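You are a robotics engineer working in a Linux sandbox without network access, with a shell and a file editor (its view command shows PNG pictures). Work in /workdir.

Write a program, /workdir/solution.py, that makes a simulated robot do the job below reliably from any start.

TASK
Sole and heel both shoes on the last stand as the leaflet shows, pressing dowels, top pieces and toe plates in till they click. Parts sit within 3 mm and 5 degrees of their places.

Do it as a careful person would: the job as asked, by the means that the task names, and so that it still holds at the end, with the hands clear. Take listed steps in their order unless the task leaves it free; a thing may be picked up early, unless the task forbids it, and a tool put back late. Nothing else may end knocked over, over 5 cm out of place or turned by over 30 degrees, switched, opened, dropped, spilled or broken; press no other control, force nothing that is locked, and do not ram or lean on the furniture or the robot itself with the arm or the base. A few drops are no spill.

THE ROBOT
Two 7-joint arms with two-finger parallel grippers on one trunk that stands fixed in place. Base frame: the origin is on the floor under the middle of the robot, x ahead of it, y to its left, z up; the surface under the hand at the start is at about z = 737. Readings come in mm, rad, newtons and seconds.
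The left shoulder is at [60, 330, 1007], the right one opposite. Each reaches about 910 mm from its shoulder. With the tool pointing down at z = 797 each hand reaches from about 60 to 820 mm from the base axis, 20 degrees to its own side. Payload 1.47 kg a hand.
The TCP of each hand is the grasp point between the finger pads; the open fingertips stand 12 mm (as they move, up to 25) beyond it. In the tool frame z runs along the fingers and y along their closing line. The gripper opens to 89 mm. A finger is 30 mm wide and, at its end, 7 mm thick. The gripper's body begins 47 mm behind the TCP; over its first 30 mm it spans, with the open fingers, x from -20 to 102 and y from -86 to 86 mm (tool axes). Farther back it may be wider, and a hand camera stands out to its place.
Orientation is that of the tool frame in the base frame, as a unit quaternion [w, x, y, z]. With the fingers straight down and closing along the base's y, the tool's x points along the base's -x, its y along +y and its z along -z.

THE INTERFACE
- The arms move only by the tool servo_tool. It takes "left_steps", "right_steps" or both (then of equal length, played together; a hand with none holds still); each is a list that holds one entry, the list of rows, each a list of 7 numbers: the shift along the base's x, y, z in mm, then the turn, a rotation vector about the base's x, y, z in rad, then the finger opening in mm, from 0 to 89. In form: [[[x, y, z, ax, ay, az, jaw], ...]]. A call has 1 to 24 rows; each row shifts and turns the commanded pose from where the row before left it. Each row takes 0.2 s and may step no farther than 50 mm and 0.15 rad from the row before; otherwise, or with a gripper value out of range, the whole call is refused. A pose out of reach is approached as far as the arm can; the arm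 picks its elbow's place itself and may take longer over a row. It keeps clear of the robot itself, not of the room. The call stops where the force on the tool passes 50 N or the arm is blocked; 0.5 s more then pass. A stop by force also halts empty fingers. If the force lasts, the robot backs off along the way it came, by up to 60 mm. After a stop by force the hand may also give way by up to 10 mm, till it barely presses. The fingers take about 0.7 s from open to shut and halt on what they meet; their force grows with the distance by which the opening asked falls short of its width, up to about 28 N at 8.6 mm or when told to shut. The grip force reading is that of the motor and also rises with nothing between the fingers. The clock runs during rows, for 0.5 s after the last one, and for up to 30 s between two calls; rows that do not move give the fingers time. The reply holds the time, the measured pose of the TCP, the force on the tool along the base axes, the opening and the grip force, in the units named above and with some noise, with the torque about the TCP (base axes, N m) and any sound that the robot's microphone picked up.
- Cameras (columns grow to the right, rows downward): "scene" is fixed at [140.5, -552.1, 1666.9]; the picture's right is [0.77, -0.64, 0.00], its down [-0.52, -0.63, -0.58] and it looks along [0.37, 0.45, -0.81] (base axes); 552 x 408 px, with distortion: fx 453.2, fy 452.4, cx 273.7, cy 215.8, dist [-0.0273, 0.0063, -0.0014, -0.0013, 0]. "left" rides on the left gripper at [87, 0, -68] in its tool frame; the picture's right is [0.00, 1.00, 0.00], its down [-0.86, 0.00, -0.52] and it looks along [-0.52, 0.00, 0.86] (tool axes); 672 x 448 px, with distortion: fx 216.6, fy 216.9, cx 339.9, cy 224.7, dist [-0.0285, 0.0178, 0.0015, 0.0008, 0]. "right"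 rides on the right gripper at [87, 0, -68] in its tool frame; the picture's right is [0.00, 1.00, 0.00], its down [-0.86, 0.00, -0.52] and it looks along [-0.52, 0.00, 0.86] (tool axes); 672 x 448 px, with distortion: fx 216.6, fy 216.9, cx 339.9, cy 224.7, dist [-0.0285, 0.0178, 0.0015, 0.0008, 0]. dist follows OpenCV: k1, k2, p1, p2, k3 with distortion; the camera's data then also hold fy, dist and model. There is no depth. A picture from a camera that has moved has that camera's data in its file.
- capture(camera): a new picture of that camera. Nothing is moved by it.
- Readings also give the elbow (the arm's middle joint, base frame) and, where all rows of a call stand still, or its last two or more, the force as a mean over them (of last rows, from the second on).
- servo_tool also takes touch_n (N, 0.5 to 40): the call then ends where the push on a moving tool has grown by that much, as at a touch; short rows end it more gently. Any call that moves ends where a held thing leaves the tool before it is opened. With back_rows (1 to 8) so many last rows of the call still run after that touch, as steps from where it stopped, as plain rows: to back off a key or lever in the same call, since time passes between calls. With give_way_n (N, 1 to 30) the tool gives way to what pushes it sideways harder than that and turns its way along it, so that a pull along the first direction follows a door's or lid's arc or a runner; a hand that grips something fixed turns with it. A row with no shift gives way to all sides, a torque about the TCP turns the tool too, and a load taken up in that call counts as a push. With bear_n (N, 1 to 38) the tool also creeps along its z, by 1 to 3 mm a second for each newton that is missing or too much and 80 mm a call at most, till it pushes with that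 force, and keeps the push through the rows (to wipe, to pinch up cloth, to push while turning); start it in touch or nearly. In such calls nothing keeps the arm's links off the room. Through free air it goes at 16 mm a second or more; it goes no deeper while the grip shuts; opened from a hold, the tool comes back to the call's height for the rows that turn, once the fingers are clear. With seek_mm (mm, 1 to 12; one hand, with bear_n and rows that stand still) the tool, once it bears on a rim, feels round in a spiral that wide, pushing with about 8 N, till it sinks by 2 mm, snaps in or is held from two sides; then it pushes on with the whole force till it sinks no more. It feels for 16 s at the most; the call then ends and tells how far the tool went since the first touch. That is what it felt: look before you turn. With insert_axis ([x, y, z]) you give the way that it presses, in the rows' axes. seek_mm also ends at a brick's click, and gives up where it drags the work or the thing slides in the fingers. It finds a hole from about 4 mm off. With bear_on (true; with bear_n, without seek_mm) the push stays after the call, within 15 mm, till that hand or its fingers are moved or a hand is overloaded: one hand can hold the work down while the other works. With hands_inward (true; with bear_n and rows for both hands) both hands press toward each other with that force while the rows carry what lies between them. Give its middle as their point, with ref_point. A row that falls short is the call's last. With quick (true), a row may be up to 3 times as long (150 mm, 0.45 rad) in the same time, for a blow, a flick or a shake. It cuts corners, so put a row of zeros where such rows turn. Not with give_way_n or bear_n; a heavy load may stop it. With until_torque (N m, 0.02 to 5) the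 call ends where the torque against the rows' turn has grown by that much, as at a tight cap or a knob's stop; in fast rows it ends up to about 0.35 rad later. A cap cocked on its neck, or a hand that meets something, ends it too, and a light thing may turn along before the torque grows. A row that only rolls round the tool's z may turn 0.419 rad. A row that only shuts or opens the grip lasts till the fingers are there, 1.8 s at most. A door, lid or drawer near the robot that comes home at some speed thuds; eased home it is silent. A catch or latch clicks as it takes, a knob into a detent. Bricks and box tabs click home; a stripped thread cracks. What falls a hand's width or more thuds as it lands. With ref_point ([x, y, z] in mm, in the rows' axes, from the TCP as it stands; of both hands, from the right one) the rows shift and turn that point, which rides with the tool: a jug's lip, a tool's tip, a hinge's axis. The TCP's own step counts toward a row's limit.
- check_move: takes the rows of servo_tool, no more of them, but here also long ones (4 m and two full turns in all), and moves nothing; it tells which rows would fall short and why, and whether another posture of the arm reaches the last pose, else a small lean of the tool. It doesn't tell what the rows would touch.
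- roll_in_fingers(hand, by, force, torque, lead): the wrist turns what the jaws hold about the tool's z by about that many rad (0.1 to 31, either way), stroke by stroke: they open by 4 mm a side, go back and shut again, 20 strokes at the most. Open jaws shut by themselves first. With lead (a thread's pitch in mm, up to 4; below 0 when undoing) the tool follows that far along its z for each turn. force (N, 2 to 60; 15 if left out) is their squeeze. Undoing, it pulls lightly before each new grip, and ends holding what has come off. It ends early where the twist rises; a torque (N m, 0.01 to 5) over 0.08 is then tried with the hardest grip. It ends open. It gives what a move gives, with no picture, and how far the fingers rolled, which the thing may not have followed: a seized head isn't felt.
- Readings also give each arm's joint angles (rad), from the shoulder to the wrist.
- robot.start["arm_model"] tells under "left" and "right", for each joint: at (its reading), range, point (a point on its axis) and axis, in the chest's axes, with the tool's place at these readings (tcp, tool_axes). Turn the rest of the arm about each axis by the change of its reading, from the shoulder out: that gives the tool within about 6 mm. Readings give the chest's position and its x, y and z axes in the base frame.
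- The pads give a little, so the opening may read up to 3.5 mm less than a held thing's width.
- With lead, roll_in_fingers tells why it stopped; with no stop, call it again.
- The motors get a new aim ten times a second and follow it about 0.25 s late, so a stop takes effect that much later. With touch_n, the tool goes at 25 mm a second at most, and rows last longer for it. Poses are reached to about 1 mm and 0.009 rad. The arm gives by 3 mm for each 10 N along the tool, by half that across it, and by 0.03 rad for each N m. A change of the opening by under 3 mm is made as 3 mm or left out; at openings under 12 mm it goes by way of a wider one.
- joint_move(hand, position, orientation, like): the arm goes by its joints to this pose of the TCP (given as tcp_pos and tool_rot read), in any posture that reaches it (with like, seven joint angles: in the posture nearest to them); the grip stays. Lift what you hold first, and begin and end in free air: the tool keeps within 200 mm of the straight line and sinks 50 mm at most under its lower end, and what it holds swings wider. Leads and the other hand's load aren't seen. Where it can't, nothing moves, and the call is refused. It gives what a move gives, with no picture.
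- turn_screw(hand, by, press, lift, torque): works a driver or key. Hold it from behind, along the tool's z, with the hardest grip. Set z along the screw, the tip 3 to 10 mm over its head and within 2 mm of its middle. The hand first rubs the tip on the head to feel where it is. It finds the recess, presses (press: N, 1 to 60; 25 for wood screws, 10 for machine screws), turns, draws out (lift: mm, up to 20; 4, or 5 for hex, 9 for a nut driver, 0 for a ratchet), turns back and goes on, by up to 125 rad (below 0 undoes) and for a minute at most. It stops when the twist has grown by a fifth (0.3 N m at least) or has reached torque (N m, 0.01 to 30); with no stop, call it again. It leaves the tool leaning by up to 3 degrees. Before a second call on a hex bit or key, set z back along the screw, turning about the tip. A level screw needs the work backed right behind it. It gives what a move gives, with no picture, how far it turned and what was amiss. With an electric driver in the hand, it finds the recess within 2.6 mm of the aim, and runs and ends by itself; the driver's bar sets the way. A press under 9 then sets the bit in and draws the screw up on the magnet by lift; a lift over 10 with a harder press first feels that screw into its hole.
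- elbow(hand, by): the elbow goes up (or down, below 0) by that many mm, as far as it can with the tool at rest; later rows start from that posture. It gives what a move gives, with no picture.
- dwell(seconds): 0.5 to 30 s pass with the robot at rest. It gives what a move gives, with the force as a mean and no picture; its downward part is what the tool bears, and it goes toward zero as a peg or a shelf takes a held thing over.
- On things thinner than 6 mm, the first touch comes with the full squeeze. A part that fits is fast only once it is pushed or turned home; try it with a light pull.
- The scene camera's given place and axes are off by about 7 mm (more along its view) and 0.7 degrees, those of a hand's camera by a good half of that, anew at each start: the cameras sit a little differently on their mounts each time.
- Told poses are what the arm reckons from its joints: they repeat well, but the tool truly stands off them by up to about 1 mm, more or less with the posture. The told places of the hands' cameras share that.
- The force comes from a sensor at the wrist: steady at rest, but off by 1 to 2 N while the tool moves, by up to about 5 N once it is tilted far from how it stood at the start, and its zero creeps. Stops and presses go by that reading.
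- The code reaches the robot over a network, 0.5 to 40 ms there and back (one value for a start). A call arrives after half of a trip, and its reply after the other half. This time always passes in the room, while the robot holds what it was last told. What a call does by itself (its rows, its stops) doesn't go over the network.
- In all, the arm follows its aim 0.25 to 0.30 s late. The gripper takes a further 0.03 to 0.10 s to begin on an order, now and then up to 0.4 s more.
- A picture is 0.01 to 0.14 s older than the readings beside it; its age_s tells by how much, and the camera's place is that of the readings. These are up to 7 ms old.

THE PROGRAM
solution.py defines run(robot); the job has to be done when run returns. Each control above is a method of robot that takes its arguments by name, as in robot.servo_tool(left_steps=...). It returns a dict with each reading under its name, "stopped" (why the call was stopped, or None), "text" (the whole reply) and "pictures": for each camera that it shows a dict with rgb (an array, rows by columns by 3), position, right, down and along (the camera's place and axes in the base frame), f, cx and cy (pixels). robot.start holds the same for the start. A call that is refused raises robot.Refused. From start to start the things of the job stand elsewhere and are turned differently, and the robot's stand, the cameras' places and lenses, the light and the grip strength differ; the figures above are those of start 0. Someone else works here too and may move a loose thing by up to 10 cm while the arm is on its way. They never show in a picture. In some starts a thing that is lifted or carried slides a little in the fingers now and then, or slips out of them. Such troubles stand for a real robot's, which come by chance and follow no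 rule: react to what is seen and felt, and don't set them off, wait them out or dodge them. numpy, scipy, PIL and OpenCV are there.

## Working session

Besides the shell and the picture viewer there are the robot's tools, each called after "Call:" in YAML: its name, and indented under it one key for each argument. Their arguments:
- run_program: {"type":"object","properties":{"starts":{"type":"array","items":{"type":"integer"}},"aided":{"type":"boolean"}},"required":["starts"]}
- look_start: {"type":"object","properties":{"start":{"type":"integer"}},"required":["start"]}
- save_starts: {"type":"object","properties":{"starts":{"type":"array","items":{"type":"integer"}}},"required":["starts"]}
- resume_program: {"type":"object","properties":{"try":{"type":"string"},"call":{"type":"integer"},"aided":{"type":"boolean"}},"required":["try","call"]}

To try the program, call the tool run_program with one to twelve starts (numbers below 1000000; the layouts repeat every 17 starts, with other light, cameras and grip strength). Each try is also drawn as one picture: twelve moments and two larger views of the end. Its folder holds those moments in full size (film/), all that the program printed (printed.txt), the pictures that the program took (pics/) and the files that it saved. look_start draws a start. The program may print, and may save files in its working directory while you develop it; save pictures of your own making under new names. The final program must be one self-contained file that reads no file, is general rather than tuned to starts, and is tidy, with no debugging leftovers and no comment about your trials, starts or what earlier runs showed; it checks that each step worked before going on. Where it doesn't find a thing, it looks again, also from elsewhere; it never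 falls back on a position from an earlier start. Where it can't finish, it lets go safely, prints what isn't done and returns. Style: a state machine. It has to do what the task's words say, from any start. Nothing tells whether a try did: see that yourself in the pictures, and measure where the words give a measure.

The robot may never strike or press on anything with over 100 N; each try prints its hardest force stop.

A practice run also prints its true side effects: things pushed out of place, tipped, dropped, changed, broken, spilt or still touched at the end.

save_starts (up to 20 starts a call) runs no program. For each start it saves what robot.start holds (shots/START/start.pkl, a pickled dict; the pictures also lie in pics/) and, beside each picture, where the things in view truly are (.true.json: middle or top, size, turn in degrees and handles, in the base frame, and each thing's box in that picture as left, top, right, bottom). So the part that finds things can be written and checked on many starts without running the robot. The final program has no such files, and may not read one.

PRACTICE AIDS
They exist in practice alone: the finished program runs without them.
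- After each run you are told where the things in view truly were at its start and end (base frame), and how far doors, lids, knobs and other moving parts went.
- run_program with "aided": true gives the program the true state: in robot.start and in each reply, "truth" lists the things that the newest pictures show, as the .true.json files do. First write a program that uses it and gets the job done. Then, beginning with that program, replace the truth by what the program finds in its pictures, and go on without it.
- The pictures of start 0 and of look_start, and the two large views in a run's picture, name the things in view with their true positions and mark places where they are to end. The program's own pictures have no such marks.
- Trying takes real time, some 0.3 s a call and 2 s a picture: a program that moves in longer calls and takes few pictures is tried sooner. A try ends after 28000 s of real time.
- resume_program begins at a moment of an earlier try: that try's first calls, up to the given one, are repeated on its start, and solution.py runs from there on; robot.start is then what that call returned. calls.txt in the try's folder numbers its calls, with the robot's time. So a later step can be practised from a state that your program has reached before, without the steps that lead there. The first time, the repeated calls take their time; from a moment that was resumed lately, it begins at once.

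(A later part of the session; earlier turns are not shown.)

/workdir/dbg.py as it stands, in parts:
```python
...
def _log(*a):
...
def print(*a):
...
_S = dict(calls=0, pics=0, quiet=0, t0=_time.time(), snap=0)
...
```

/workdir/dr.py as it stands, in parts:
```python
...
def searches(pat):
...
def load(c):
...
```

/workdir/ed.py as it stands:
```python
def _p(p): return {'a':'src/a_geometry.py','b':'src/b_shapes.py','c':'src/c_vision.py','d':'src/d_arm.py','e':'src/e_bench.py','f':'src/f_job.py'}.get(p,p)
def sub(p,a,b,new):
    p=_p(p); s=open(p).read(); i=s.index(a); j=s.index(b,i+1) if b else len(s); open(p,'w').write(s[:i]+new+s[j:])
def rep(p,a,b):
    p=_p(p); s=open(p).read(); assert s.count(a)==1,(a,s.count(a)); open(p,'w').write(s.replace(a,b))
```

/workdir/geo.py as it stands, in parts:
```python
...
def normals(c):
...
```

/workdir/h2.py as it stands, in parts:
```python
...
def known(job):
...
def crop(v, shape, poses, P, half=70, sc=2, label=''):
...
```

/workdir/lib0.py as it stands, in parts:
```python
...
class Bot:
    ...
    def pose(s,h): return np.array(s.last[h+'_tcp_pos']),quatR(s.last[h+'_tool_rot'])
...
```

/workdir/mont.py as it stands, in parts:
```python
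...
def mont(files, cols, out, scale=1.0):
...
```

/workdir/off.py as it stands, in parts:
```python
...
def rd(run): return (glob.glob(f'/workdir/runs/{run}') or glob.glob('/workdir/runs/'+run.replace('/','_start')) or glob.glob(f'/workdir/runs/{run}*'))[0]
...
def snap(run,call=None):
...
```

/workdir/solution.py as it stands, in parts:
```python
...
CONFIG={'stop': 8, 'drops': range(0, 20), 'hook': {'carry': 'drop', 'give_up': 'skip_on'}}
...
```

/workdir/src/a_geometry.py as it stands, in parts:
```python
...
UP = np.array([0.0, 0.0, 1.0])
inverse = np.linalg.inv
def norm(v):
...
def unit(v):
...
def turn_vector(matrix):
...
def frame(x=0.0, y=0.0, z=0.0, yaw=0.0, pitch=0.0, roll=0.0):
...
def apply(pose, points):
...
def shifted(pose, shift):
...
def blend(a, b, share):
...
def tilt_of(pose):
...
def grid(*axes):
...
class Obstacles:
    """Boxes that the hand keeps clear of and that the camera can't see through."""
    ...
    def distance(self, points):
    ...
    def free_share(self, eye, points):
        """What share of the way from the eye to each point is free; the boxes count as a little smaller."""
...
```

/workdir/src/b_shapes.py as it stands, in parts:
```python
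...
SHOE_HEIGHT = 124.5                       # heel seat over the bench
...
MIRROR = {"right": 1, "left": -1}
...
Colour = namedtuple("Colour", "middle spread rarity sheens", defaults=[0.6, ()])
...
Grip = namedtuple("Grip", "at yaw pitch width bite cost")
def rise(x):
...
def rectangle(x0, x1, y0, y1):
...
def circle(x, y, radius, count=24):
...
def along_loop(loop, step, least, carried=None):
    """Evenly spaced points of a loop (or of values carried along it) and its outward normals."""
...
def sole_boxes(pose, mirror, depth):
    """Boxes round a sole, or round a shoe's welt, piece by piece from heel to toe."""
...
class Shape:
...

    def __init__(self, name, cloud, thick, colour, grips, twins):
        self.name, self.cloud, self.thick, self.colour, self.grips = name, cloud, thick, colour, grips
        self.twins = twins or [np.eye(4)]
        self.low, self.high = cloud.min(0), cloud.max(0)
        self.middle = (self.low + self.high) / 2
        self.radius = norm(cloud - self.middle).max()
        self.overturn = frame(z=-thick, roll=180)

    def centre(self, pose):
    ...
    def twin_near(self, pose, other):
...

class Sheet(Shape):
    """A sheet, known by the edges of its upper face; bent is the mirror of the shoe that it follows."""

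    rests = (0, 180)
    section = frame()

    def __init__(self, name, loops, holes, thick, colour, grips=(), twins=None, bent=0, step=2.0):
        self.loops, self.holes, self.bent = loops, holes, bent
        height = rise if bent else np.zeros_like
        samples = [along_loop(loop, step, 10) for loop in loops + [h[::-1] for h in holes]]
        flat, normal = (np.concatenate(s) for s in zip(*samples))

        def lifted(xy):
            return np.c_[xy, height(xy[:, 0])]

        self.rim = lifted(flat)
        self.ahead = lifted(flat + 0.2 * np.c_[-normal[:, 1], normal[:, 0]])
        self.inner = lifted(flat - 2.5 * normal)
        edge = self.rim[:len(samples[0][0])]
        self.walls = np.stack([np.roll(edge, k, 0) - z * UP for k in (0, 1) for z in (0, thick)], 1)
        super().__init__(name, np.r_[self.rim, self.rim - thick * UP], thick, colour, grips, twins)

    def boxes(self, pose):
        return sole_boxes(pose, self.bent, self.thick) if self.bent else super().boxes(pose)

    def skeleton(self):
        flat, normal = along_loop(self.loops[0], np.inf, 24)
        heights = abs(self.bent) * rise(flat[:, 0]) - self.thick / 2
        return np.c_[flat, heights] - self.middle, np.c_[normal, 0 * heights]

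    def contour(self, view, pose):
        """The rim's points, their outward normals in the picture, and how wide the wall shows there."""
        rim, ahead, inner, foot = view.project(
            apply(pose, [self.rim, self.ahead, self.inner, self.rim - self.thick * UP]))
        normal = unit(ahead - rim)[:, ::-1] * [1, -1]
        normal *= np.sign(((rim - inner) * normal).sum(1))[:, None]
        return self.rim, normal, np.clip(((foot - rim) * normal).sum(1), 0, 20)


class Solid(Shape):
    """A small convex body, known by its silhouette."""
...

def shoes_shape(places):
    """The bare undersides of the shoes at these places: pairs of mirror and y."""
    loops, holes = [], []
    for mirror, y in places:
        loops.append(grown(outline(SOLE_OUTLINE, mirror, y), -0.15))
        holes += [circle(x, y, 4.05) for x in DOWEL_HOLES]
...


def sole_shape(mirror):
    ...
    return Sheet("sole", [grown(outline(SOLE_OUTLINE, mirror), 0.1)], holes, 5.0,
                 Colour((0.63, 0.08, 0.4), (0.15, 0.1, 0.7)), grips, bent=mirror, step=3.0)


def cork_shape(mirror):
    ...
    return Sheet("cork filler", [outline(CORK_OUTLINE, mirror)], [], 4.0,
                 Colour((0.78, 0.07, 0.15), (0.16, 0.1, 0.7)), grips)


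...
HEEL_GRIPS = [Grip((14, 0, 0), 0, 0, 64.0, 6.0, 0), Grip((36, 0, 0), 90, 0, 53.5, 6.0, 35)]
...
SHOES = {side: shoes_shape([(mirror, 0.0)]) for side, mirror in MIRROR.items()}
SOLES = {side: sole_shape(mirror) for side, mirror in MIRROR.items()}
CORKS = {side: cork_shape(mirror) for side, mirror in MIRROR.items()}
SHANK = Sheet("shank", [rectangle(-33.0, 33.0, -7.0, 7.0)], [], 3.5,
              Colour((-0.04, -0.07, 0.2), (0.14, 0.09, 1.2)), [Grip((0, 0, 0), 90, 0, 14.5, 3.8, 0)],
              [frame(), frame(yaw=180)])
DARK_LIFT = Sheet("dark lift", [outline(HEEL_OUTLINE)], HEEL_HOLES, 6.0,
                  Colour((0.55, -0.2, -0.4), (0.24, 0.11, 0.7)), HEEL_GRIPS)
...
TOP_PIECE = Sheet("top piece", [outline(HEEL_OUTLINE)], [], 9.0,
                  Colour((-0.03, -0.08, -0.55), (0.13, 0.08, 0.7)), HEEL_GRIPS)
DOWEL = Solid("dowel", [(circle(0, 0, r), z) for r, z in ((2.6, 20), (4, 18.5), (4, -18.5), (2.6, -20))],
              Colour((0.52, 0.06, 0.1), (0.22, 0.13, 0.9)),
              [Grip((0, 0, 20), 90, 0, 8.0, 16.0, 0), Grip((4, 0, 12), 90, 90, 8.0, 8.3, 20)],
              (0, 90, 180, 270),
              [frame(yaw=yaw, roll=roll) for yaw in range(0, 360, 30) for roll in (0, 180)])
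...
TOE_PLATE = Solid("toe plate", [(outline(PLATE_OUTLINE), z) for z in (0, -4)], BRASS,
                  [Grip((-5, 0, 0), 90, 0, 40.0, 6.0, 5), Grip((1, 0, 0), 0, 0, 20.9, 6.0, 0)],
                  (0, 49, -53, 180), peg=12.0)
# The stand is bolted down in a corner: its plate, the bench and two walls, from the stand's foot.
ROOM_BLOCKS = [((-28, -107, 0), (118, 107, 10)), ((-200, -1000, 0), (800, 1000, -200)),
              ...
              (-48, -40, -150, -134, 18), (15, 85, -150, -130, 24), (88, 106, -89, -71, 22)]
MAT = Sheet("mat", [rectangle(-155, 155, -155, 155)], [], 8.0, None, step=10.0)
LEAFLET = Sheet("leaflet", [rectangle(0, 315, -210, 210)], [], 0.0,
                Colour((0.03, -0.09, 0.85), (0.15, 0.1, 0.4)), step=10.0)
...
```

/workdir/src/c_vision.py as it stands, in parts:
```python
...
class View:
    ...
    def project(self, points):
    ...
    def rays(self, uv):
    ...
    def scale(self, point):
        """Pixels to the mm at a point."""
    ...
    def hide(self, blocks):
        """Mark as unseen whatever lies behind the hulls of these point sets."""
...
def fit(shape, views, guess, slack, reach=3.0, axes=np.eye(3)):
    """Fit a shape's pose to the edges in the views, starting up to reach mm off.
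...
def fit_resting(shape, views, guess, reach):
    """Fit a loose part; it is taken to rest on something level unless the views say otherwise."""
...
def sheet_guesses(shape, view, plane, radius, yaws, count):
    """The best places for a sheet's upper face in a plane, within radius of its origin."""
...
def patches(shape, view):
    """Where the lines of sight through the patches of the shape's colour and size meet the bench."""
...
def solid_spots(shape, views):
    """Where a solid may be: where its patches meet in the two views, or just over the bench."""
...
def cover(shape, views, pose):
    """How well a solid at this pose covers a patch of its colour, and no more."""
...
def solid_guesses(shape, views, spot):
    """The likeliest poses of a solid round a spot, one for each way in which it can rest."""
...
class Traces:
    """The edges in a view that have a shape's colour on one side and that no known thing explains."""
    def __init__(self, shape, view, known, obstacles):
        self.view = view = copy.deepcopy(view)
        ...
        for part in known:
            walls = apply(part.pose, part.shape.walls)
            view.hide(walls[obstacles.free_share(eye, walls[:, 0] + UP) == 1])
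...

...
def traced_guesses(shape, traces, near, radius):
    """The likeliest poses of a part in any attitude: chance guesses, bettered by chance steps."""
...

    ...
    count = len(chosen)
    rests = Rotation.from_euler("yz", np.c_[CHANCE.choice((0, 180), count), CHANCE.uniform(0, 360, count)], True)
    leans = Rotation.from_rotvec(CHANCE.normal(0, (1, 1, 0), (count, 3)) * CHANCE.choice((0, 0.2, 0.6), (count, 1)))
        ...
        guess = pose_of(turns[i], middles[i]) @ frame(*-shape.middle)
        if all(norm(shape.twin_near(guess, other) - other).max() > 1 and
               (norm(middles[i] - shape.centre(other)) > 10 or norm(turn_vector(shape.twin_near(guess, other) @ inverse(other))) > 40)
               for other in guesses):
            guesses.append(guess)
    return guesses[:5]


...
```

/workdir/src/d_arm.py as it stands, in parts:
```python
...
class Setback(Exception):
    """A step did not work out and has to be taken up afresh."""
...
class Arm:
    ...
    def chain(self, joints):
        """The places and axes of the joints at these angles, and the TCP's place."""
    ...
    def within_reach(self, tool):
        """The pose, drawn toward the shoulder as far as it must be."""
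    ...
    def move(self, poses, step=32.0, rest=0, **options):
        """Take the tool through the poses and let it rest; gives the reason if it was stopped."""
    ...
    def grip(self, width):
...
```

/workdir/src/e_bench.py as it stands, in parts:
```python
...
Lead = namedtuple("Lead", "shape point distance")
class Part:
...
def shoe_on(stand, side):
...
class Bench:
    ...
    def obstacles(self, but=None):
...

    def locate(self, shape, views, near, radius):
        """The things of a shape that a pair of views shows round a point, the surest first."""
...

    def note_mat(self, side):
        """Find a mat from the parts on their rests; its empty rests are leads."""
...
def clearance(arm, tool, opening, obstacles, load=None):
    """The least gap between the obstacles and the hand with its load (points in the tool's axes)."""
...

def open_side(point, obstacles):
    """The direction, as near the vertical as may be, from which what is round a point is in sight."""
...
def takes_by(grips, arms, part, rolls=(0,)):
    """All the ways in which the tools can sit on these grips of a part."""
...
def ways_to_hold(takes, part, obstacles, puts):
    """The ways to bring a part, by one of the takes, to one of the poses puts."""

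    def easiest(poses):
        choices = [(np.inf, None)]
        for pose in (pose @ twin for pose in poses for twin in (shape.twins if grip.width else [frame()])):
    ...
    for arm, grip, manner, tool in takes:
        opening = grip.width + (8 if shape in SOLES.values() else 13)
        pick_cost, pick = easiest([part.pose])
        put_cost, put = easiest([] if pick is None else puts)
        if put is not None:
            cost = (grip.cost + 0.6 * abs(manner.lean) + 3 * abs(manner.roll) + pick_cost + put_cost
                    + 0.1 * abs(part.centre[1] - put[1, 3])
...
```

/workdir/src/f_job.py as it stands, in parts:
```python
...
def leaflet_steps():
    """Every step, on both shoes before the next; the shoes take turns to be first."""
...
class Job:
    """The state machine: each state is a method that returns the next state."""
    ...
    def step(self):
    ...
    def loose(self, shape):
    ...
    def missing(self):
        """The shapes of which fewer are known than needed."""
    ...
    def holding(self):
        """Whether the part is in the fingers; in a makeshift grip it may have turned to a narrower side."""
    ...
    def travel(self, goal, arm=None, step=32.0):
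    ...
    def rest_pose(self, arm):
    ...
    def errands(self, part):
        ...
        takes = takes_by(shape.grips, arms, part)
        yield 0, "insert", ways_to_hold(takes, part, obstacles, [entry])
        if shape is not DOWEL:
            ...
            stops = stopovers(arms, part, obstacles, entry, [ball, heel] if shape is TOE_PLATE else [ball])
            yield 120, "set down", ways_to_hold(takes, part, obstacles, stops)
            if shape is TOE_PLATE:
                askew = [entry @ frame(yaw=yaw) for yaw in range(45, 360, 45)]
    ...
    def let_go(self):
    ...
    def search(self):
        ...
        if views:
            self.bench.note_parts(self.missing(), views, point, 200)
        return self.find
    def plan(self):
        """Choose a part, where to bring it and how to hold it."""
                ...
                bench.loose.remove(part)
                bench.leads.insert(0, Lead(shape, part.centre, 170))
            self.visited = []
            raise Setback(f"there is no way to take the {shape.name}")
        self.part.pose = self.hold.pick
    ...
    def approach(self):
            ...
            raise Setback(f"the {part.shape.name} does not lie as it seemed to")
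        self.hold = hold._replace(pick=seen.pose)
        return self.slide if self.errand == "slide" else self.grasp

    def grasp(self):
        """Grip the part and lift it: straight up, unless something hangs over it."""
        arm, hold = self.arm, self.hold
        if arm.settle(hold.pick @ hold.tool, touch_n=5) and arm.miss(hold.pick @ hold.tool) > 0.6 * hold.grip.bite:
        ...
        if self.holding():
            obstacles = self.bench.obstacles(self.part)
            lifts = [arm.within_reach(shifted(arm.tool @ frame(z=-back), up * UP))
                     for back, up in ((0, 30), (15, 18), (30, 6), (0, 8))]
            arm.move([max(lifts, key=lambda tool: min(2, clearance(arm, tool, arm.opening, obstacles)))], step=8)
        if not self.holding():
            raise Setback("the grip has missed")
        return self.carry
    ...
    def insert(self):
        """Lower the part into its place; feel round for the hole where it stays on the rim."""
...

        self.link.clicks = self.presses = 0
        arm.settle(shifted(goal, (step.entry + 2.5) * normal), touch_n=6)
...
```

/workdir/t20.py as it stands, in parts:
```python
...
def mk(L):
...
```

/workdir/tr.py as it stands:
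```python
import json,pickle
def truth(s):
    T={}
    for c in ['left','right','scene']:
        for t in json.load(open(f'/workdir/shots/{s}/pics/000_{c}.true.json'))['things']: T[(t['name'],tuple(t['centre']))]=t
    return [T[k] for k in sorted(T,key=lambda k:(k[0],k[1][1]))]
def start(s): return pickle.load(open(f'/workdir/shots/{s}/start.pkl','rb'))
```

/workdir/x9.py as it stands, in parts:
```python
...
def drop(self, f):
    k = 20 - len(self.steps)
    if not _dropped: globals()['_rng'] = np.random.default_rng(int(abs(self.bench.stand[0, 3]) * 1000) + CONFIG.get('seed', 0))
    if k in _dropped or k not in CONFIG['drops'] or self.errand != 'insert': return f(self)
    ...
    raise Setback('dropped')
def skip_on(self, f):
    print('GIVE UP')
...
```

View /workdir/v/a.png

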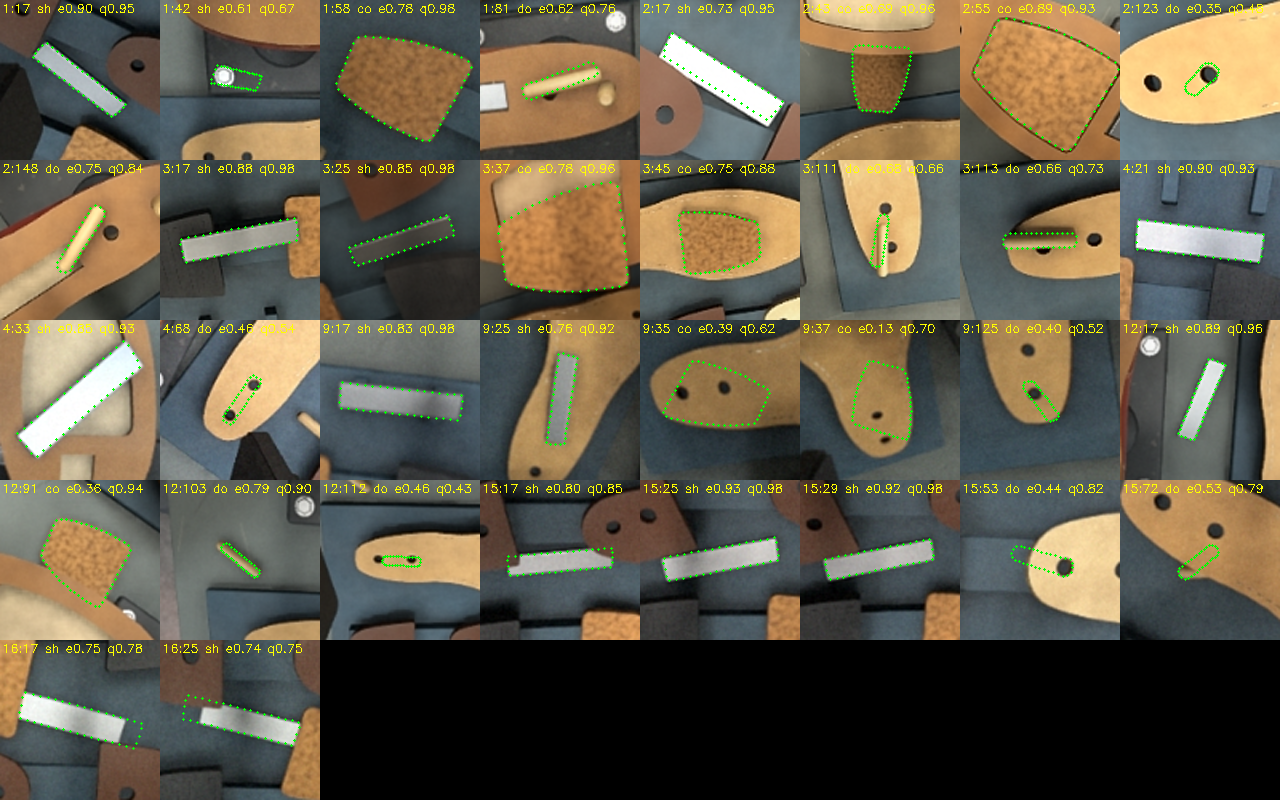

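```bash
cd /workdir && python3 - <<'EOF'
from ed import *
sub('b','class Sheet(Shape):','def shoes_shape','''class Sheet(Shape):
    """A sheet, known by the edges of its upper face; bent is the mirror of the shoe that it follows."""

    section = frame()

    def __init__(self, name, loops, holes, thick, colour, grips=(), rests=(0,), twins=None, bent=0, step=2.0):
        self.loops, self.holes, self.bent = loops, holes, bent
        samples = [along_loop(loop, step, 10) for loop in loops + [h[::-1] for h in holes]]
        flat, normal = (np.concatenate(s) for s in zip(*samples))
        self.rim = self.lifted(flat)
        self.ahead = self.lifted(flat + 0.2 * np.c_[-normal[:, 1], normal[:, 0]])
        self.inner = self.lifted(flat - 2.5 * normal)
        super().__init__(name, np.r_[self.rim, self.rim - thick * UP], thick, colour, grips, rests, twins)

    def lifted(self, xy):
        return np.c_[xy, abs(self.bent) * rise(xy[:, 0])]

    def boxes(self, pose):
        return sole_boxes(pose, self.bent, self.thick) if self.bent else super().boxes(pose)

    def walls(self):
        """Point sets whose hulls cover the edges that the thing shows, but for those of its pockets."""
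        loops = self.loops + [hole for hole in self.holes if np.ptp(hole[:, 0]) < 10]
        edges = [self.lifted(along_loop(loop, 4, 10)[0]) for loop in loops]
        return np.concatenate([np.stack([np.roll(edge, k, 0) - z * UP for k in (0, 1) for z in (0, self.thick)], 1)
                               for edge in edges])

    def skeleton(self):
        """A few points round the thing's widest section, from its middle, and their outward normals."""
        flat, normal = along_loop(self.loops[0], np.inf, 24)
        return self.lifted(flat) - self.thick / 2 * UP - self.middle, normal @ self.section[:3, :2].T

    def contour(self, view, pose):
        """The rim's points, their outward normals in the picture, and how wide the wall shows there."""
        rim, ahead, inner, foot = view.project(
            apply(pose, [self.rim, self.ahead, self.inner, self.rim - self.thick * UP]))
        normal = unit(ahead - rim)[:, ::-1] * [1, -1]
        normal *= np.sign(((rim - inner) * normal).sum(1))[:, None]
        return self.rim, normal, np.clip(((foot - rim) * normal).sum(1), 0, 20)


class Solid(Shape):
    """A small convex body, known by its silhouette."""

    section = frame(pitch=90)

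    def __init__(self, name, layers, colour, grips, rests, twins=None, peg=0.0):
        self.corners = np.concatenate([np.c_[loop, np.full(len(loop), z)] for loop, z in layers])
        self.core = np.c_[self.corners[:, :2], self.corners[:, 2].clip(-4, 4)]    # never inside a hole
        self.inner = 0.5 * (self.corners + self.corners.mean(0))
        cloud = np.r_[[(self.corners[:, 2].min() - peg) * UP], self.corners]
        super().__init__(name, cloud, np.ptp(self.corners[:, 2]), colour, grips, rests, twins)
        self.middle = (self.corners.min(0) + self.corners.max(0)) / 2

    def walls(self):
        return self.corners[None]

    def skeleton(self):
        flat = along_loop(rectangle(self.low[2], self.high[2], self.low[1], self.high[1]), np.inf, 24)
        return flat @ self.section[:3, :2].T

    def contour(self, view, pose):
        seen = view.project(apply(pose, self.corners))
        hull = cv2.convexHull(seen.astype(np.float32), returnPoints=False)[:, 0]
        points, normal = along_loop(seen[hull], np.inf, 64, self.corners[hull])
        return points, normal, np.zeros(len(points))


''')
rep('b','''    def __init__(self, name, cloud, thick, colour, grips, twins):
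        self.name, self.cloud, self.thick, self.colour, self.grips = name, cloud, thick, colour, grips
        self.twins = twins or [np.eye(4)]
''','''    def __init__(self, name, cloud, thick, colour, grips, rests, twins):
        self.name, self.cloud, self.thick, self.colour, self.grips = name, cloud, thick, colour, grips
        self.rests, self.twins = rests, twins or [frame()]
''')
rep('b','grips, bent=mirror, step=3.0)','grips, (0, 180), bent=mirror, step=3.0)')
rep('b','(0.16, 0.1, 0.7)), grips)','(0.16, 0.1, 0.7)), grips, (0, 180))')
rep('b','''              [frame(), frame(yaw=180)])''','''              twins=[frame(), frame(yaw=180)])''')
rep('b','(0.13, 0.08, 0.7)), HEEL_GRIPS)','(0.13, 0.08, 0.7)), HEEL_GRIPS, (0, 180))')
rep('c','part.shape.walls)','part.shape.walls())')
rep('c','CHANCE.choice((0, 180), count)','CHANCE.choice(np.intersect1d(shape.rests, (0, 180)), count)')
rep('c','''        if all(norm(shape.twin_near(guess, other) - other).max() > 1 and
               (norm(middles[i] - shape.centre(other)) > 10 or norm(turn_vector(shape.twin_near(guess, other) @ inverse(other))) > 40)
               for other in guesses):
''','''        if all(norm(apply(shape.twin_near(guess, other) - other, shape.cloud)).max() > 12 for other in guesses):
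''')
sub('e','''    def locate(self''','''    def note_mat''','''    def landmarks(self):
        """All the things whose outlines are known."""
        return (self.loose + self.fitted + [Part(SHOES[side], shoe_on(self.stand, side)) for side in MIRROR]
                + [Part(MAT, mat @ frame(z=MAT.thick)) for mat in self.mats.values()]
                + [Part(LEAFLET, self.leaflet)] * (self.leaflet is not None))

    def by_colour(self, shape, views, near, radius):
        """Sightings of the things of a shape that stand out by their colour round a point."""
        if isinstance(shape, Solid):
            fixtures = self.fixtures()
            for spot in solid_spots(shape, views):
                for guess in solid_guesses(shape, views, spot) if norm((spot - near)[:2]) < radius else []:
                    seen = fit_resting(shape, views, guess, 3)
                    if (fixtures.distance(apply(seen.pose, shape.core)).min() > -3
                            and apply(seen.pose, shape.cloud)[:, 2].min() > self.level - 5):
                        yield seen._replace(quality=seen.quality + 0.4 * (cover(shape, views, seen.pose) - 0.5))
            return
        plane = frame(*near[:2], near[2] + shape.thick / 2)
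        for view in views:
            for guess in sheet_guesses(shape, view, plane, radius, np.arange(0, 360, 10), 3):
                guess = fit(shape, [view], guess, [15, 15, 12, 4, 4, 15], shape.radius / 8 + 2)
                if guess.quality > 0.35:
                    yield fit_resting(shape, views, fit(shape, views, guess.pose, [15] * 6, 5).pose, 3)

    def by_traces(self, shape, views, near, radius):
        """Sightings of a strayed part, which may lie anyhow and on anything."""
        traces = [Traces(shape, view, self.landmarks(), self.obstacles()) for view in views]
        traced = (fit_resting(shape, views, guess, 3) for guess in traced_guesses(shape, traces, near, radius))
        for seen in itertools.chain(self.by_colour(shape, views, near, radius), traced):
            contours = [shape.contour(view, seen.pose) for view in views]
            support = [trace.support(apply(seen.pose, points), normal)
                       for trace, (points, normal, _) in zip(traces, contours)]
            yield seen, support

    def locate(self, shape, views, near, radius):
        pass

''')
EOF
cat > h3.py <<'EOF'
from h2 import *
from multiprocessing import Pool
cv2.setNumThreads(1)
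def one(c):
    try: job, views, point = load(c)
    except Exception as e: return c,[]
    shape=job.step.shape; ST['quiet']=1; b=job.bench; ob=b.obstacles()
    for v in views: v.obstacles=ob
    n=len(list(b.by_colour(shape,views,point,200))); out=[]
    for i,(s,e) in enumerate(b.by_traces(shape,views,point,200)):
        cen=shape.centre(s.pose); d=ob.distance(apply(s.pose,shape.core if shape is DOWEL else shape.cloud))
        out.append(dict(old=i<n,pose=s.pose,q=s.quality,seen=s.seen,e=e,c=cen,tilt=tilt_of(s.pose),dmin=ob.distance(apply(s.pose,shape.cloud)).min(),pen=d.min(),near=min(norm(cen-p.centre) for p in b.loose+b.fitted)))
    return c,out
if __name__=='__main__':
    S=[c for c in searches('036') if c['nth']<14 or c['found']]; print(len(S))
    with Pool(2) as p: R=p.map(one,S,4)
    pickle.dump(R,open('h3.pkl','wb'))
EOF
OMP_NUM_THREADS=1 OPENBLAS_NUM_THREADS=1 timeout 570 python3 h3.py
```

```text
>>> 314
```

```bash
cd /workdir && cat > h4.py <<'EOF'
from h2 import *
R=pickle.load(open('h3.pkl','rb')); L=[]
for c,out in R:
    out=[o for o in out if o['near']>8]
    for o in out: o['s']=(o['q']+np.mean(o['e']))/2+0.04*(min(o['tilt']%90,-o['tilt']%90)<1)
    if out: L.append((c,max(out,key=lambda o:o['s'])))
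L.sort(key=lambda x:-x[1]['s']); print(np.histogram([o['s'] for c,o in L],np.arange(0.3,1.01,0.05))[0])
ims=[]; seen=set()
for c,o in L:
    k=(c['run'],c['name'],tuple((o['c']/12).round()),round(o['s']*25))
    if 0.6<o['s']<0.8 and k not in seen and len(ims)<60:
        seen.add(k); i=int(np.argmax(o['e'])); v=view(c['run'],c['views'][i]); shape=leaflet_steps()[c['step']].shape
        im=crop(v,shape,[o['pose']],o['c'],45,1.6,f"{c['run'][4:]}:{c['views'][0]} s{o['s']*100:.0f} q{o['q']*100:.0f}{'o'*o['old']}")
        cv2.putText(im,f"e{o['e'][0]*100:.0f},{o['e'][1]*100:.0f} d{o['dmin']:.0f} t{o['tilt']:.0f}",(2,138),0,0.4,(255,255,255),1); ims.append(im)
mont(ims,10,'/workdir/v/a.png')
EOF
python3 h4.py
```

```text
>>> [11 16 25 36 36 23 21 21 16 13 27 19 19 13]
```

View /workdir/v/a.png

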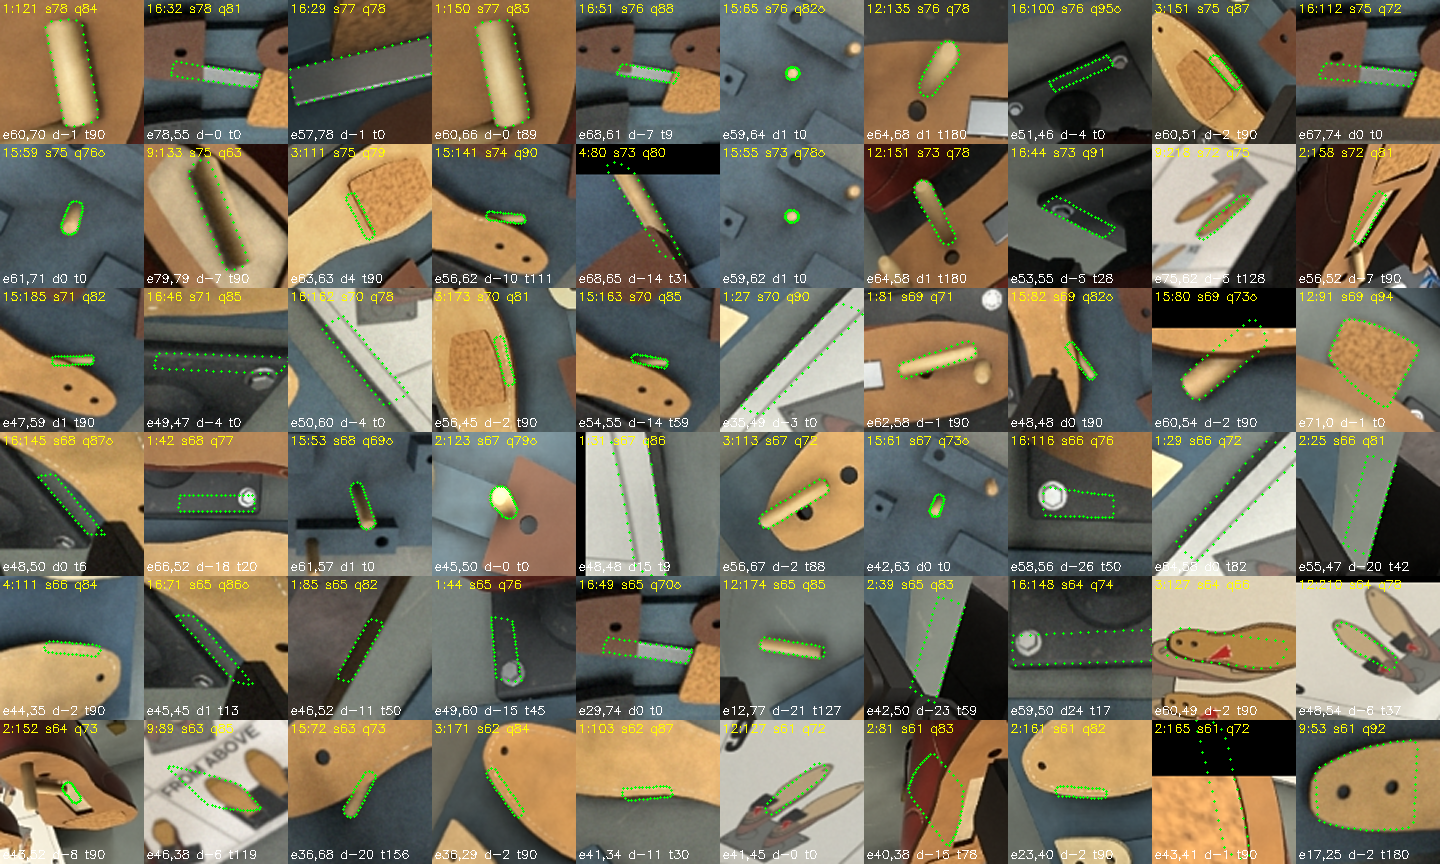

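```bash
cd /workdir && cat t20.py t39.py | cut -c1-220; python3 - <<'EOF'
from h2 import *
# where are the bolts and the bench's near edge, in the stand's axes
for run,n in (('036/16',114),('036/3',111),('036/16',82)):
    v=view(run,n); b=snap(run,max(pickle.load(open(rd(run)+'/snaps.pkl','rb')))).bench; foot=b.stand@frame(z=-SHOE_HEIGHT)
    m=np.uint8((v.tone[...,2]>0.3)&(abs(v.tone[...,0])<0.15)); _,_,st,mid=cv2.connectedComponentsWithStats(m)
    for a,c in zip(st[1:,4],mid[1:]):
        r=v.rays(c); e=v.pose[:3,3]; p=apply(inverse(foot),e+r*(foot[2,3]+12-e[2])/r[2])
        if 30<a<500 and -40<p[0]<130 and abs(p[1])<120: print(run,a,p.round(),(a/np.pi)**.5/v.scale(apply(foot,p)))
EOF
```

```text
from off import *
import os
ST['quiet']=1
def mk(L):
    class R: start=start(L)
    job=Job(R); T=truth(L); level=np.mean([t['centre'][2] for t in T if 'lift' in t['name']])-21
    C=pickle.load(open('stands.pkl','rb')) if os.path.exists('stands.pkl') else {}
    if L not in C:
        P=[]
        for s in (L,L+17):
            class R2: start=start(s)
            lv=np.mean([t['centre'][2] for t in truth(s) if 'lift' in t['name']])-21
            for arm in Job(R2).arms.values():
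                v=arm.view(R2.start['pictures'][arm.side])
                for g in sheet_guesses(STAND,v,frame(550,0,lv+SHOE_HEIGHT),330,np.arange(0,360,6),1):
                    f=fit(STAND,[v],g,[20,20,15,.7,.7,8],14)
                    if f.quality>.8: P.append([*f.pose[:2,3],yaw_of(f.pose)])
        C[L]=np.mean(P,0); pickle.dump(C,open('stands.pkl','wb'))
    st=frame(*C[L][:2],level+SHOE_HEIGHT,C[L][2]); b=job.bench=Bench(st); job.arm=job.arms['left']
    for a in job.arms.values(): a.stand=st
    for side in MIRROR:
        t=[t for t in T if 'pale' in t['name']][side=='left']
        pl=[p for s,p in mat_places(side) if s is PALE_LIFT][0]
        mat=frame(*t['centre'],t['yaw'])@frame(*-PALE_LIFT.middle)@inverse(pl); b.mats[side]=mat
        for s,p in mat_places(side):
            p=mat@p
            if s.name=='sole':
                t=[t for t in T if 'sole' in t['name']][side=='left']; p=frame(*t['centre'],t['yaw'],t['tilt'])@frame(*-s.middle)
            b.loose.append(Part(s,p))
    return job
if __name__=='__main__':
  for L in range(17):
    job=mk(L); o=[]
    for side in MIRROR:
        sh=SOLES[side]; p=job.loose(sh)[0]; rel=inverse(shoe_on(job.bench.stand,side))@p.pose
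        job.steps=[s for s in leaflet_steps() if s.shape is sh]
        H=sorted(ways_to_hold(job.arms.values(),p,[shifted(job.shoe@job.step.place,6*UP)],job.bench.obstacles(p)),key=lambda h:h.cost)
        o.append(f'{side[0]} grip@{apply(rel,(68,0,0))[:2].round()} yaw{yaw_of(rel):.0f} '+(f'{H[0].arm.side[0]} c{H[0].cost:.0f} w{H[0].grip.width} {tuple(map(int,H[0].manner))}' if H else 'NONE'))
    print(L,job.bench.stand[:2,3].round(),' | '.join(o))
from t20 import *
import off
CONFIG['old']=1
def show(job,tag):
    job.use=lambda a:None; t=time.time(); lg=off._log; off._log=lambda *a:None
    try: job.plan()
    except Setback: off._log=lg; return print(tag,'NONE')
    finally: off._log=lg
    h=job.hold; T=h.pick@h.tool
    print(tag,job.errand,h.arm.side[0],round(h.cost),h.grip.at and round(h.grip.at[0]),tuple(map(int,h.manner)),'stretch',round(h.arm.posture(T).stretch),'gap',round(clearance(h.arm,T,h.opening,job.bench.obstacles(h.part
if __name__=='__main__':
  for L in (1,4,7,8,9,11,13,15):
    job=mk(L); all_=leaflet_steps()
    for i in (8,9):
        job.steps=all_[i:]
        job.bench.loose=[q for q in job.bench.loose if q.shape.name not in('shank','cork filler','dowel')]
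        show(job,f'L{L} {job.step.side}')
  for run,c in (('028/8',216),('028/8',230),('028/9',251)): j=snap(run,c); j.failures=[]; show(j,f'{run}:{c}')
>>> 036/16 225 [109. -97.  12.] 6.8218666702460045
>>> 036/16 83 [-12. -95.  12.] 4.203652281356611
>>> 036/3 190 [129.   7.  12.] 10.727815499156401
>>> 036/3 107 [108. -96.  12.] 7.494201510677062
>>> 036/3 77 [ -9. -96.  12.] 6.90204063595719
```

```bash
cd /workdir && python3 - <<'EOF'
from ed import *
rep('b','np.ptp(hole[:, 0]) < 10]','np.ptp(hole[:, 0]) < 20]')
rep('b','''MAT = Sheet(''','''FOOT = Sheet("foot", [rectangle(-22, 120, -108, 108)], [circle(x, y, 6) for x, y in grid((-10, 108), (-96, 96))],
             10.0, None, step=10.0)
MAT = Sheet(''')
rep('e','''                + [Part(LEAFLET, self.leaflet)] * (self.leaflet is not None))
''','''                + [Part(FOOT, self.stand @ frame(z=FOOT.thick - SHOE_HEIGHT))])
''')
sub('e','''    def by_traces''','''    def note_mat''','''    def by_traces(self, shape, views, near, radius):
        """Sightings of a strayed part, which may lie anyhow and on anything; doubtful ones become leads."""
        obstacles = self.obstacles()
        traces = [Traces(shape, view, self.landmarks(), obstacles) for view in views]
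        traced = [fit_resting(shape, views, guess, 3) for guess in traced_guesses(shape, traces, near, radius)]
        for seen in sorted([*self.by_colour(shape, views, near, radius), *traced], key=lambda s: s.quality):
            contours = [shape.contour(view, seen.pose) for view in views]
            support = [trace.support(apply(seen.pose, points), normal)
                       for trace, (points, normal, _) in zip(traces, contours)]
            quality = 0.35 * seen.quality + 0.65 * np.array(support) + 0.03 * ((tilt_of(seen.pose) + 1) % 90 < 2)
            gap, point = obstacles.distance(apply(seen.pose, shape.cloud)).min(), shape.centre(seen.pose)
            rests = gap < 22 and obstacles.distance(apply(seen.pose, shape.core)).min() > -8
            if rests and quality.mean() > (0.6 if norm(point - near) < 8 else 0.72):
                yield seen._replace(quality=quality.mean())
            elif quality.max() > (0.6 if rests else 0.68):
                self.leads.insert(0, Lead(shape, point, 160))

    def locate(self, shape, views, near, radius, strayed):
        """The things of a shape that a pair of views shows round a point, the surest first."""
        if strayed and shape is not TOE_PLATE:
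            sightings = self.by_traces(shape, views, near, radius)
        else:
            sightings = (s for s in self.by_colour(shape, views, near, radius) if s.quality > 0.78 and s.seen > 0.4)
        found = []
        for sighting in sorted(sightings, key=lambda s: -s.quality):
            part = Part(shape, sighting.pose)
            part.q = sighting.quality, sighting.seen  # DEBUG
            if all(norm(part.centre - other.centre) > 20 for other in found):
                found.append(part)
        return found

    def note_parts(self, shapes, views, near, radius, strayed=False):
        """Add the parts that the views show, and leads to small ones that they only hint at."""

        def distinct(part, other):
            small = isinstance(part.shape, Solid) and isinstance(other.shape, Solid)
            return norm(part.centre - other.centre) > (4 if strayed and part.shape is not other.shape else
                                                       20 if small else 5 if other in self.fitted else 14)

        for view in views if strayed and self.leaflet is not None else []:
            view.hide([apply(self.leaflet, LEAFLET.cloud)])
        for shape in sorted(shapes, key=lambda s: -s.radius):
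            for view in views:
                view.obstacles = self.obstacles() if strayed or isinstance(shape, Solid) else self.fixtures()
            for part in self.locate(shape, views, near, radius, strayed):
                if all(distinct(part, other) for other in self.loose + self.fitted):
                    self.loose.append(part)
            if shape is TOE_PLATE:
                self.leads += [Lead(shape, point, 180) for view in views
                               for point in patches(shape, view) if norm(point - near) < radius]

''')
rep('b','''        self.inner = self.lifted(flat - 2.5 * normal)
''','''        self.inner = self.core = self.lifted(flat - 2.5 * normal)
''')
rep('f','self.bench.note_parts(self.missing(), views, point, 200)','self.bench.note_parts(self.missing(), views, point, 200, strayed=True)')
EOF
python3 - <<'EOF'
from h2 import *
ims=[]
for run,n in (('036/16',114),('036/3',111),('036/16',82),('036/16',100),('036/1',42)):
    v=view(run,n); b=snap(run,max(pickle.load(open(rd(run)+'/snaps.pkl','rb')))).bench; p=b.landmarks()[-1]
    v.hide(apply(p.pose,FOOT.walls())); v.rgb[...,0]+=(1-v.clear)*60; v.rgb=v.rgb.clip(0,255)
    P=max(apply(p.pose,grid((50,),(-80,80),(0,))),key=lambda P:v.obstacles.free_share(v.pose[:3,3],P[None])[0])
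    ims.append(crop(v,FOOT,[],P,110,1.3))
mont(ims,5,'v/a.png')
EOF
```

```text
(no output)
```

View /workdir/v/a.png

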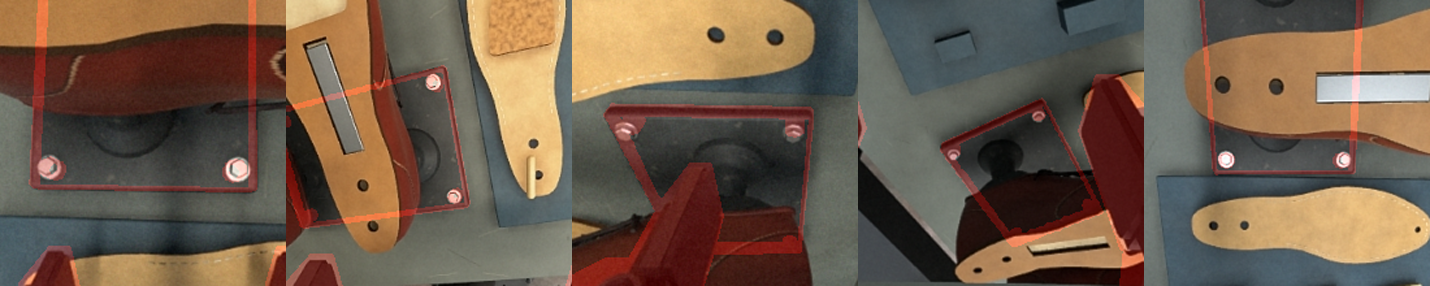

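```bash
cd /workdir && python3 - <<'EOF'
from ed import *
rep('b','''SHANK = Sheet("shank", [rectangle(-33.0, 33.0, -7.0, 7.0)], [], 3.5,
              Colour((-0.04, -0.07, 0.2), (0.14, 0.09, 1.2)), [Grip((0, 0, 0), 90, 0, 14.5, 3.8, 0)],
''','''SHANK = Sheet("shank", [rectangle(-33.0, 33.0, -7.0, 7.0)], [], 3.5,
              Colour((-0.04, -0.07, 0.2), (0.14, 0.09, 1.2)),
              [Grip((0, 0, 0), 90, 0, 14.5, 3.8, 0), Grip((16, 0, 0), 90, 0, 14.5, 3.8, 30)],
''')
rep('b','''# The stand is bolted''','''# Grips with the corners of the pads, for a part of which only one end can be reached.
END_GRIPS = {SHANK: [Grip((x, 0, 0), 90, 0, 14.5, 3.8, x) for x in (28, 39)],
             DOWEL: [Grip((4, 0, z), 90, 90, 8.0, 8.3, z) for z in (0, 21, 28)]}
# The stand is bolted''')
rep('f','''            yield 120, "set down", ways_to_hold(takes, part, obstacles, stops)
''','''            takes += takes_by(END_GRIPS.get(shape, []), arms, part)
            yield 120, "set down", ways_to_hold(takes, part, obstacles, stops)
''')
rep('e','''    def easiest(poses):
''','''    def easiest(poses, opening):
''')
sub('e','''        opening = grip.width + (8 if''','''        if put is not None:''','''        for spare, risk in ((8 if shape in SOLES.values() else 13, 0), (6, 30)):
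            opening = grip.width + spare
            pick_cost, pick = easiest([part.pose], opening)
            if pick is not None:
                break
        put_cost, put = easiest([] if pick is None else puts, opening)
''')
rep('e','cost = (grip.cost + 0.6','cost = (grip.cost + risk + 0.6')
sub('f','''            obstacles = self.bench.obstacles(self.part)
            lifts =''','''        if not self.holding():
            raise Setback("the grip has''','''            arm.move(way_to_lift(arm, self.part, self.bench), step=8)
''')
rep('f','''        """Grip the part and lift it: straight up, unless something hangs over it."""
''','')
rep('e','''def open_side(''','''def way_to_lift(arm, part, bench):
    """The poses by which to lift a gripped part: straight up, unless something hangs over it."""

    def room(poses):
        drawn, lifted = poses
        path = [blend(drawn, lifted, share) for share in (0.15, 0.3, 0.45, 0.6, 0.8, 1)]
        caught = above and Obstacles(above).distance(np.concatenate([apply(pose, load) for pose in path])).min() < 0
        hand = [clearance(arm, pose, arm.opening, obstacles) for pose in poses]
        return min(2, hand[1], hand[0] + 4 if drawn is not tool else 2) - 4 * bool(caught)

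    tool, obstacles = arm.tool, bench.obstacles(part)
    load = apply(inverse(tool) @ part.pose, part.shape.cloud)
    above = [b for other in bench.loose if other.centre[2] > part.centre[2] + 4 for b in other.shape.boxes(other.pose)]
    way = unit(np.cross(UP, tool[:3, 1]))
    starts = [tool] + [shifted(tool, far * way + UP) for far in (12, -12, 24, -24, 36, -36, 50, -50)]
    return max(([drawn, arm.within_reach(shifted(drawn @ frame(z=-back), up * UP))]
                for drawn in starts for back, up in ((0, 30), (15, 18), (30, 6), (0, 8))[:4 if drawn is tool else 3]), key=room)


def open_side(''')
rep('f','''                bench.leads.insert(0, Lead(shape, part.centre, 170))
            self.visited = []
''','''                bench.leads.insert(0, Lead(shape, part.centre, 150))
''')
EOF
cat > mc.py <<'EOF'
# random lying parts: is there a plan?
from t20 import *
import off
from multiprocessing import Pool
from collections import Counter
def one(a):
    step,flip,k=a; rng=np.random.default_rng(k); job=mk(k%17); all_=leaflet_steps(); b=job.bench; off._log=lambda *a:None
    for st in all_[:step]:
        p=min(job.loose(st.shape),key=lambda p:abs(p.centre[1]+MIRROR[st.side]*400)); b.loose.remove(p); p.pose=shoe_on(b.stand,st.side)@st.place; b.fitted.append(p)
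    job.steps=all_[step:]; shape=job.step.shape; job.use=lambda a:None
    src=min(job.loose(shape),key=lambda p:abs(p.centre[1]+MIRROR[job.step.side]*400)); b.loose=[p for p in b.loose if p.shape is not shape]; ob=b.obstacles()
    a,c=src.centre,shape.centre(job.entry)
    for _ in range(500):
        xy=(a+(c-a)*rng.uniform(0,0.85))[:2]+rng.normal(0,25,2)
        pose=frame(*xy,b.level+shape.thick/2 if shape is not DOWEL else b.level+4,rng.uniform(0,360),90 if shape is DOWEL else 180*flip)@frame(*-shape.middle)
        cloud=shape.cloud if shape is not DOWEL else grid((-4,0,4),(-4,0,4),np.arange(-20,21,5))
        poses=[shifted(pose,z*UP) for z in (0,8,10,18)[:3 if shape in (SHANK,DOWEL) else 4] if ob.distance(apply(pose,cloud)+z*UP).min()>-0.7]
        if poses: break
    b.loose.append(Part(shape,poses[0])); t=time.time()
    try: job.plan(); r=job.errand+('' if job.hold.grip.at else '*')
    except Setback: r='NONE'
    return r,apply(inverse(b.stand),shape.centre(poses[0])).round(),k%17,time.time()-t
if __name__=='__main__':
    for arg in sys.argv[2:]:
        step,flip=int(arg.rstrip('f')),arg.endswith('f')
        with Pool(2) as p: R=p.map(one,[(step+k%2,flip,k) for k in range(int(sys.argv[1]))],1)
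        print(arg,Counter(r[0] for r in R),'time',np.percentile([r[3] for r in R],[50,100]).round(1),*[f'L{r[2]}{r[1]}' for r in R if r[0]=='NONE'])
EOF
export OMP_NUM_THREADS=1 OPENBLAS_NUM_THREADS=1; timeout 570 python3 mc.py 34 0 5 2 2f 16 16f | sed 's/\. */ /g'
```

```text
>>> 0 Counter({'insert': 17, 'NONE': 7, 'set down': 5, 'set down*': 5}) time [23 7 32 ] L14[ 103 -227 -115 ] L1[  95 -132 -115 ] L6[  67 209 -115 ] L11[  75 -168 -115 ] L13[ 125 -204 -115 ] L14[  76 161 -115 ] L15[  43 -181 -115 ]
```

```bash
cd /workdir && python3 - <<'EOF'
from ed import *
rep('b','''

class Sheet(Shape):''','''
    def apart(self, pose, other):
        """How far any point of the thing has to go, at most, from one pose to the other."""
        return norm(apply(self.twin_near(pose, other) - other, self.cloud)).max()


class Sheet(Shape):''')
rep('c','''all(norm(apply(shape.twin_near(guess, other) - other, shape.cloud)).max() > 12 for''','''all(shape.apart(guess, other) > 12 for''')
rep('f','''        yield 0, "insert", ways''','''        if self.step.entry <= 4 and shape.apart(part.pose, self.shoe @ self.step.place) < 3.5:
            raised = ways_to_hold(takes, Part(shape, entry), obstacles, [entry])
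            yield 0, "press", (hold._replace(part=part) for hold in raised)
        yield 0, "insert", ways''')
rep('f','''        self.hold = hold._replace(pick=seen.pose)
        return self.slide if self.errand == "slide" else self.grasp
''','''        self.hold, self.target, self.presses = hold._replace(pick=seen.pose), self.shoe @ self.place, 0
        return {"slide": self.slide, "press": self.inspect}.get(self.errand, self.grasp)
''')
rep('f','self.link.clicks = self.presses = 0','self.link.clicks = 0')
rep('mc.py','''        if poses: break
''','''        if poses and np.mean(ob.free_share(shape.centre(poses[0])+70*UP,apply(poses[0],cloud))==1)>(0.3 if shape is DOWEL else 0.6): break
''')
sub('x9.py','def skip_on',None,'''def _truth(self):
    key = {'dark lift': 'dark', 'pale lift': 'pale', 'sole': 'sole'}.get(self.step.shape.name, self.step.shape.name)
    return [(np.array(t['centre']), t['tilt']) for t in _S.get('truth') or [] if key in t['name']]
def skip_on(self, f):
    print('GIVE UP')
    if self.holding():
        self.arm.aim = self.arm.tool; self.arm.move([shifted(self.arm.tool, 40 * UP)]); self.travel(shifted(self.rest_pose(self.arm), [0, 0, -150])); self.let_go()
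    st = self.steps.pop(0)
    if st.shape.name == 'sole': self.steps = [s for s in self.steps if s.side != st.side]
    if 'lift' in st.shape.name: self.steps = [s for s in self.steps if s.side != st.side or s.shape is TOE_PLATE]
    self.held = None; self.hold, self.failures, self.visited = None, [], []
    return self.find if self.steps else self.finish
_looks = {}
_nl = Job.next_lookout
Job.next_lookout = lambda self: _nl(self) if _looks.get(len(self.steps), 0) < CONFIG.get('looks', 12) else None
def count_search(self, f):
    n = len(self.loose(self.step.shape))
    try: return f(self)
    finally:
        _looks[len(self.steps)] = _looks.get(len(self.steps), 0) + 1
        T = _truth(self); known = [p.centre for p in self.loose(self.step.shape)[:n] + self.bench.fitted if p.shape.name == self.step.shape.name]
        _log('  TRUTH', *[f'{c} t{t}' for c, t in T if all(norm(c - k) > 9 for k in known)])
        for p in self.loose(self.step.shape)[n:]:
            c, t = min(T, key=lambda x: norm(x[0] - p.centre), default=(np.zeros(3), 0))
            print('FOUND' if norm(c - p.centre) < 10 else 'FALSE', apply(inverse(self.bench.stand), p.centre).round(), f't{tilt_of(p.pose):.0f}/{t} err', (p.centre - c).round())
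''')
rep('x9.py','''    k = 20 - len(self.steps)
''','''    k = [i for i, s in enumerate(leaflet_steps()) if s.side == self.step.side and s.shape is self.step.shape and np.allclose(s.place, self.step.place)][0]
''')
EOF
python3 build.py "dict(stop=2, drops=range(20), cap=220, loud=1, hook=dict(carry='drop',give_up='skip_on',search='count_search'))" x9.py
export OMP_NUM_THREADS=1 OPENBLAS_NUM_THREADS=1; cp -r src /tmp/src_mc; (nohup python3 -u mc.py 24 2f 16f 5 0 2 16 > mc.out 2>&1 &)
```

```text
2256 lines
```

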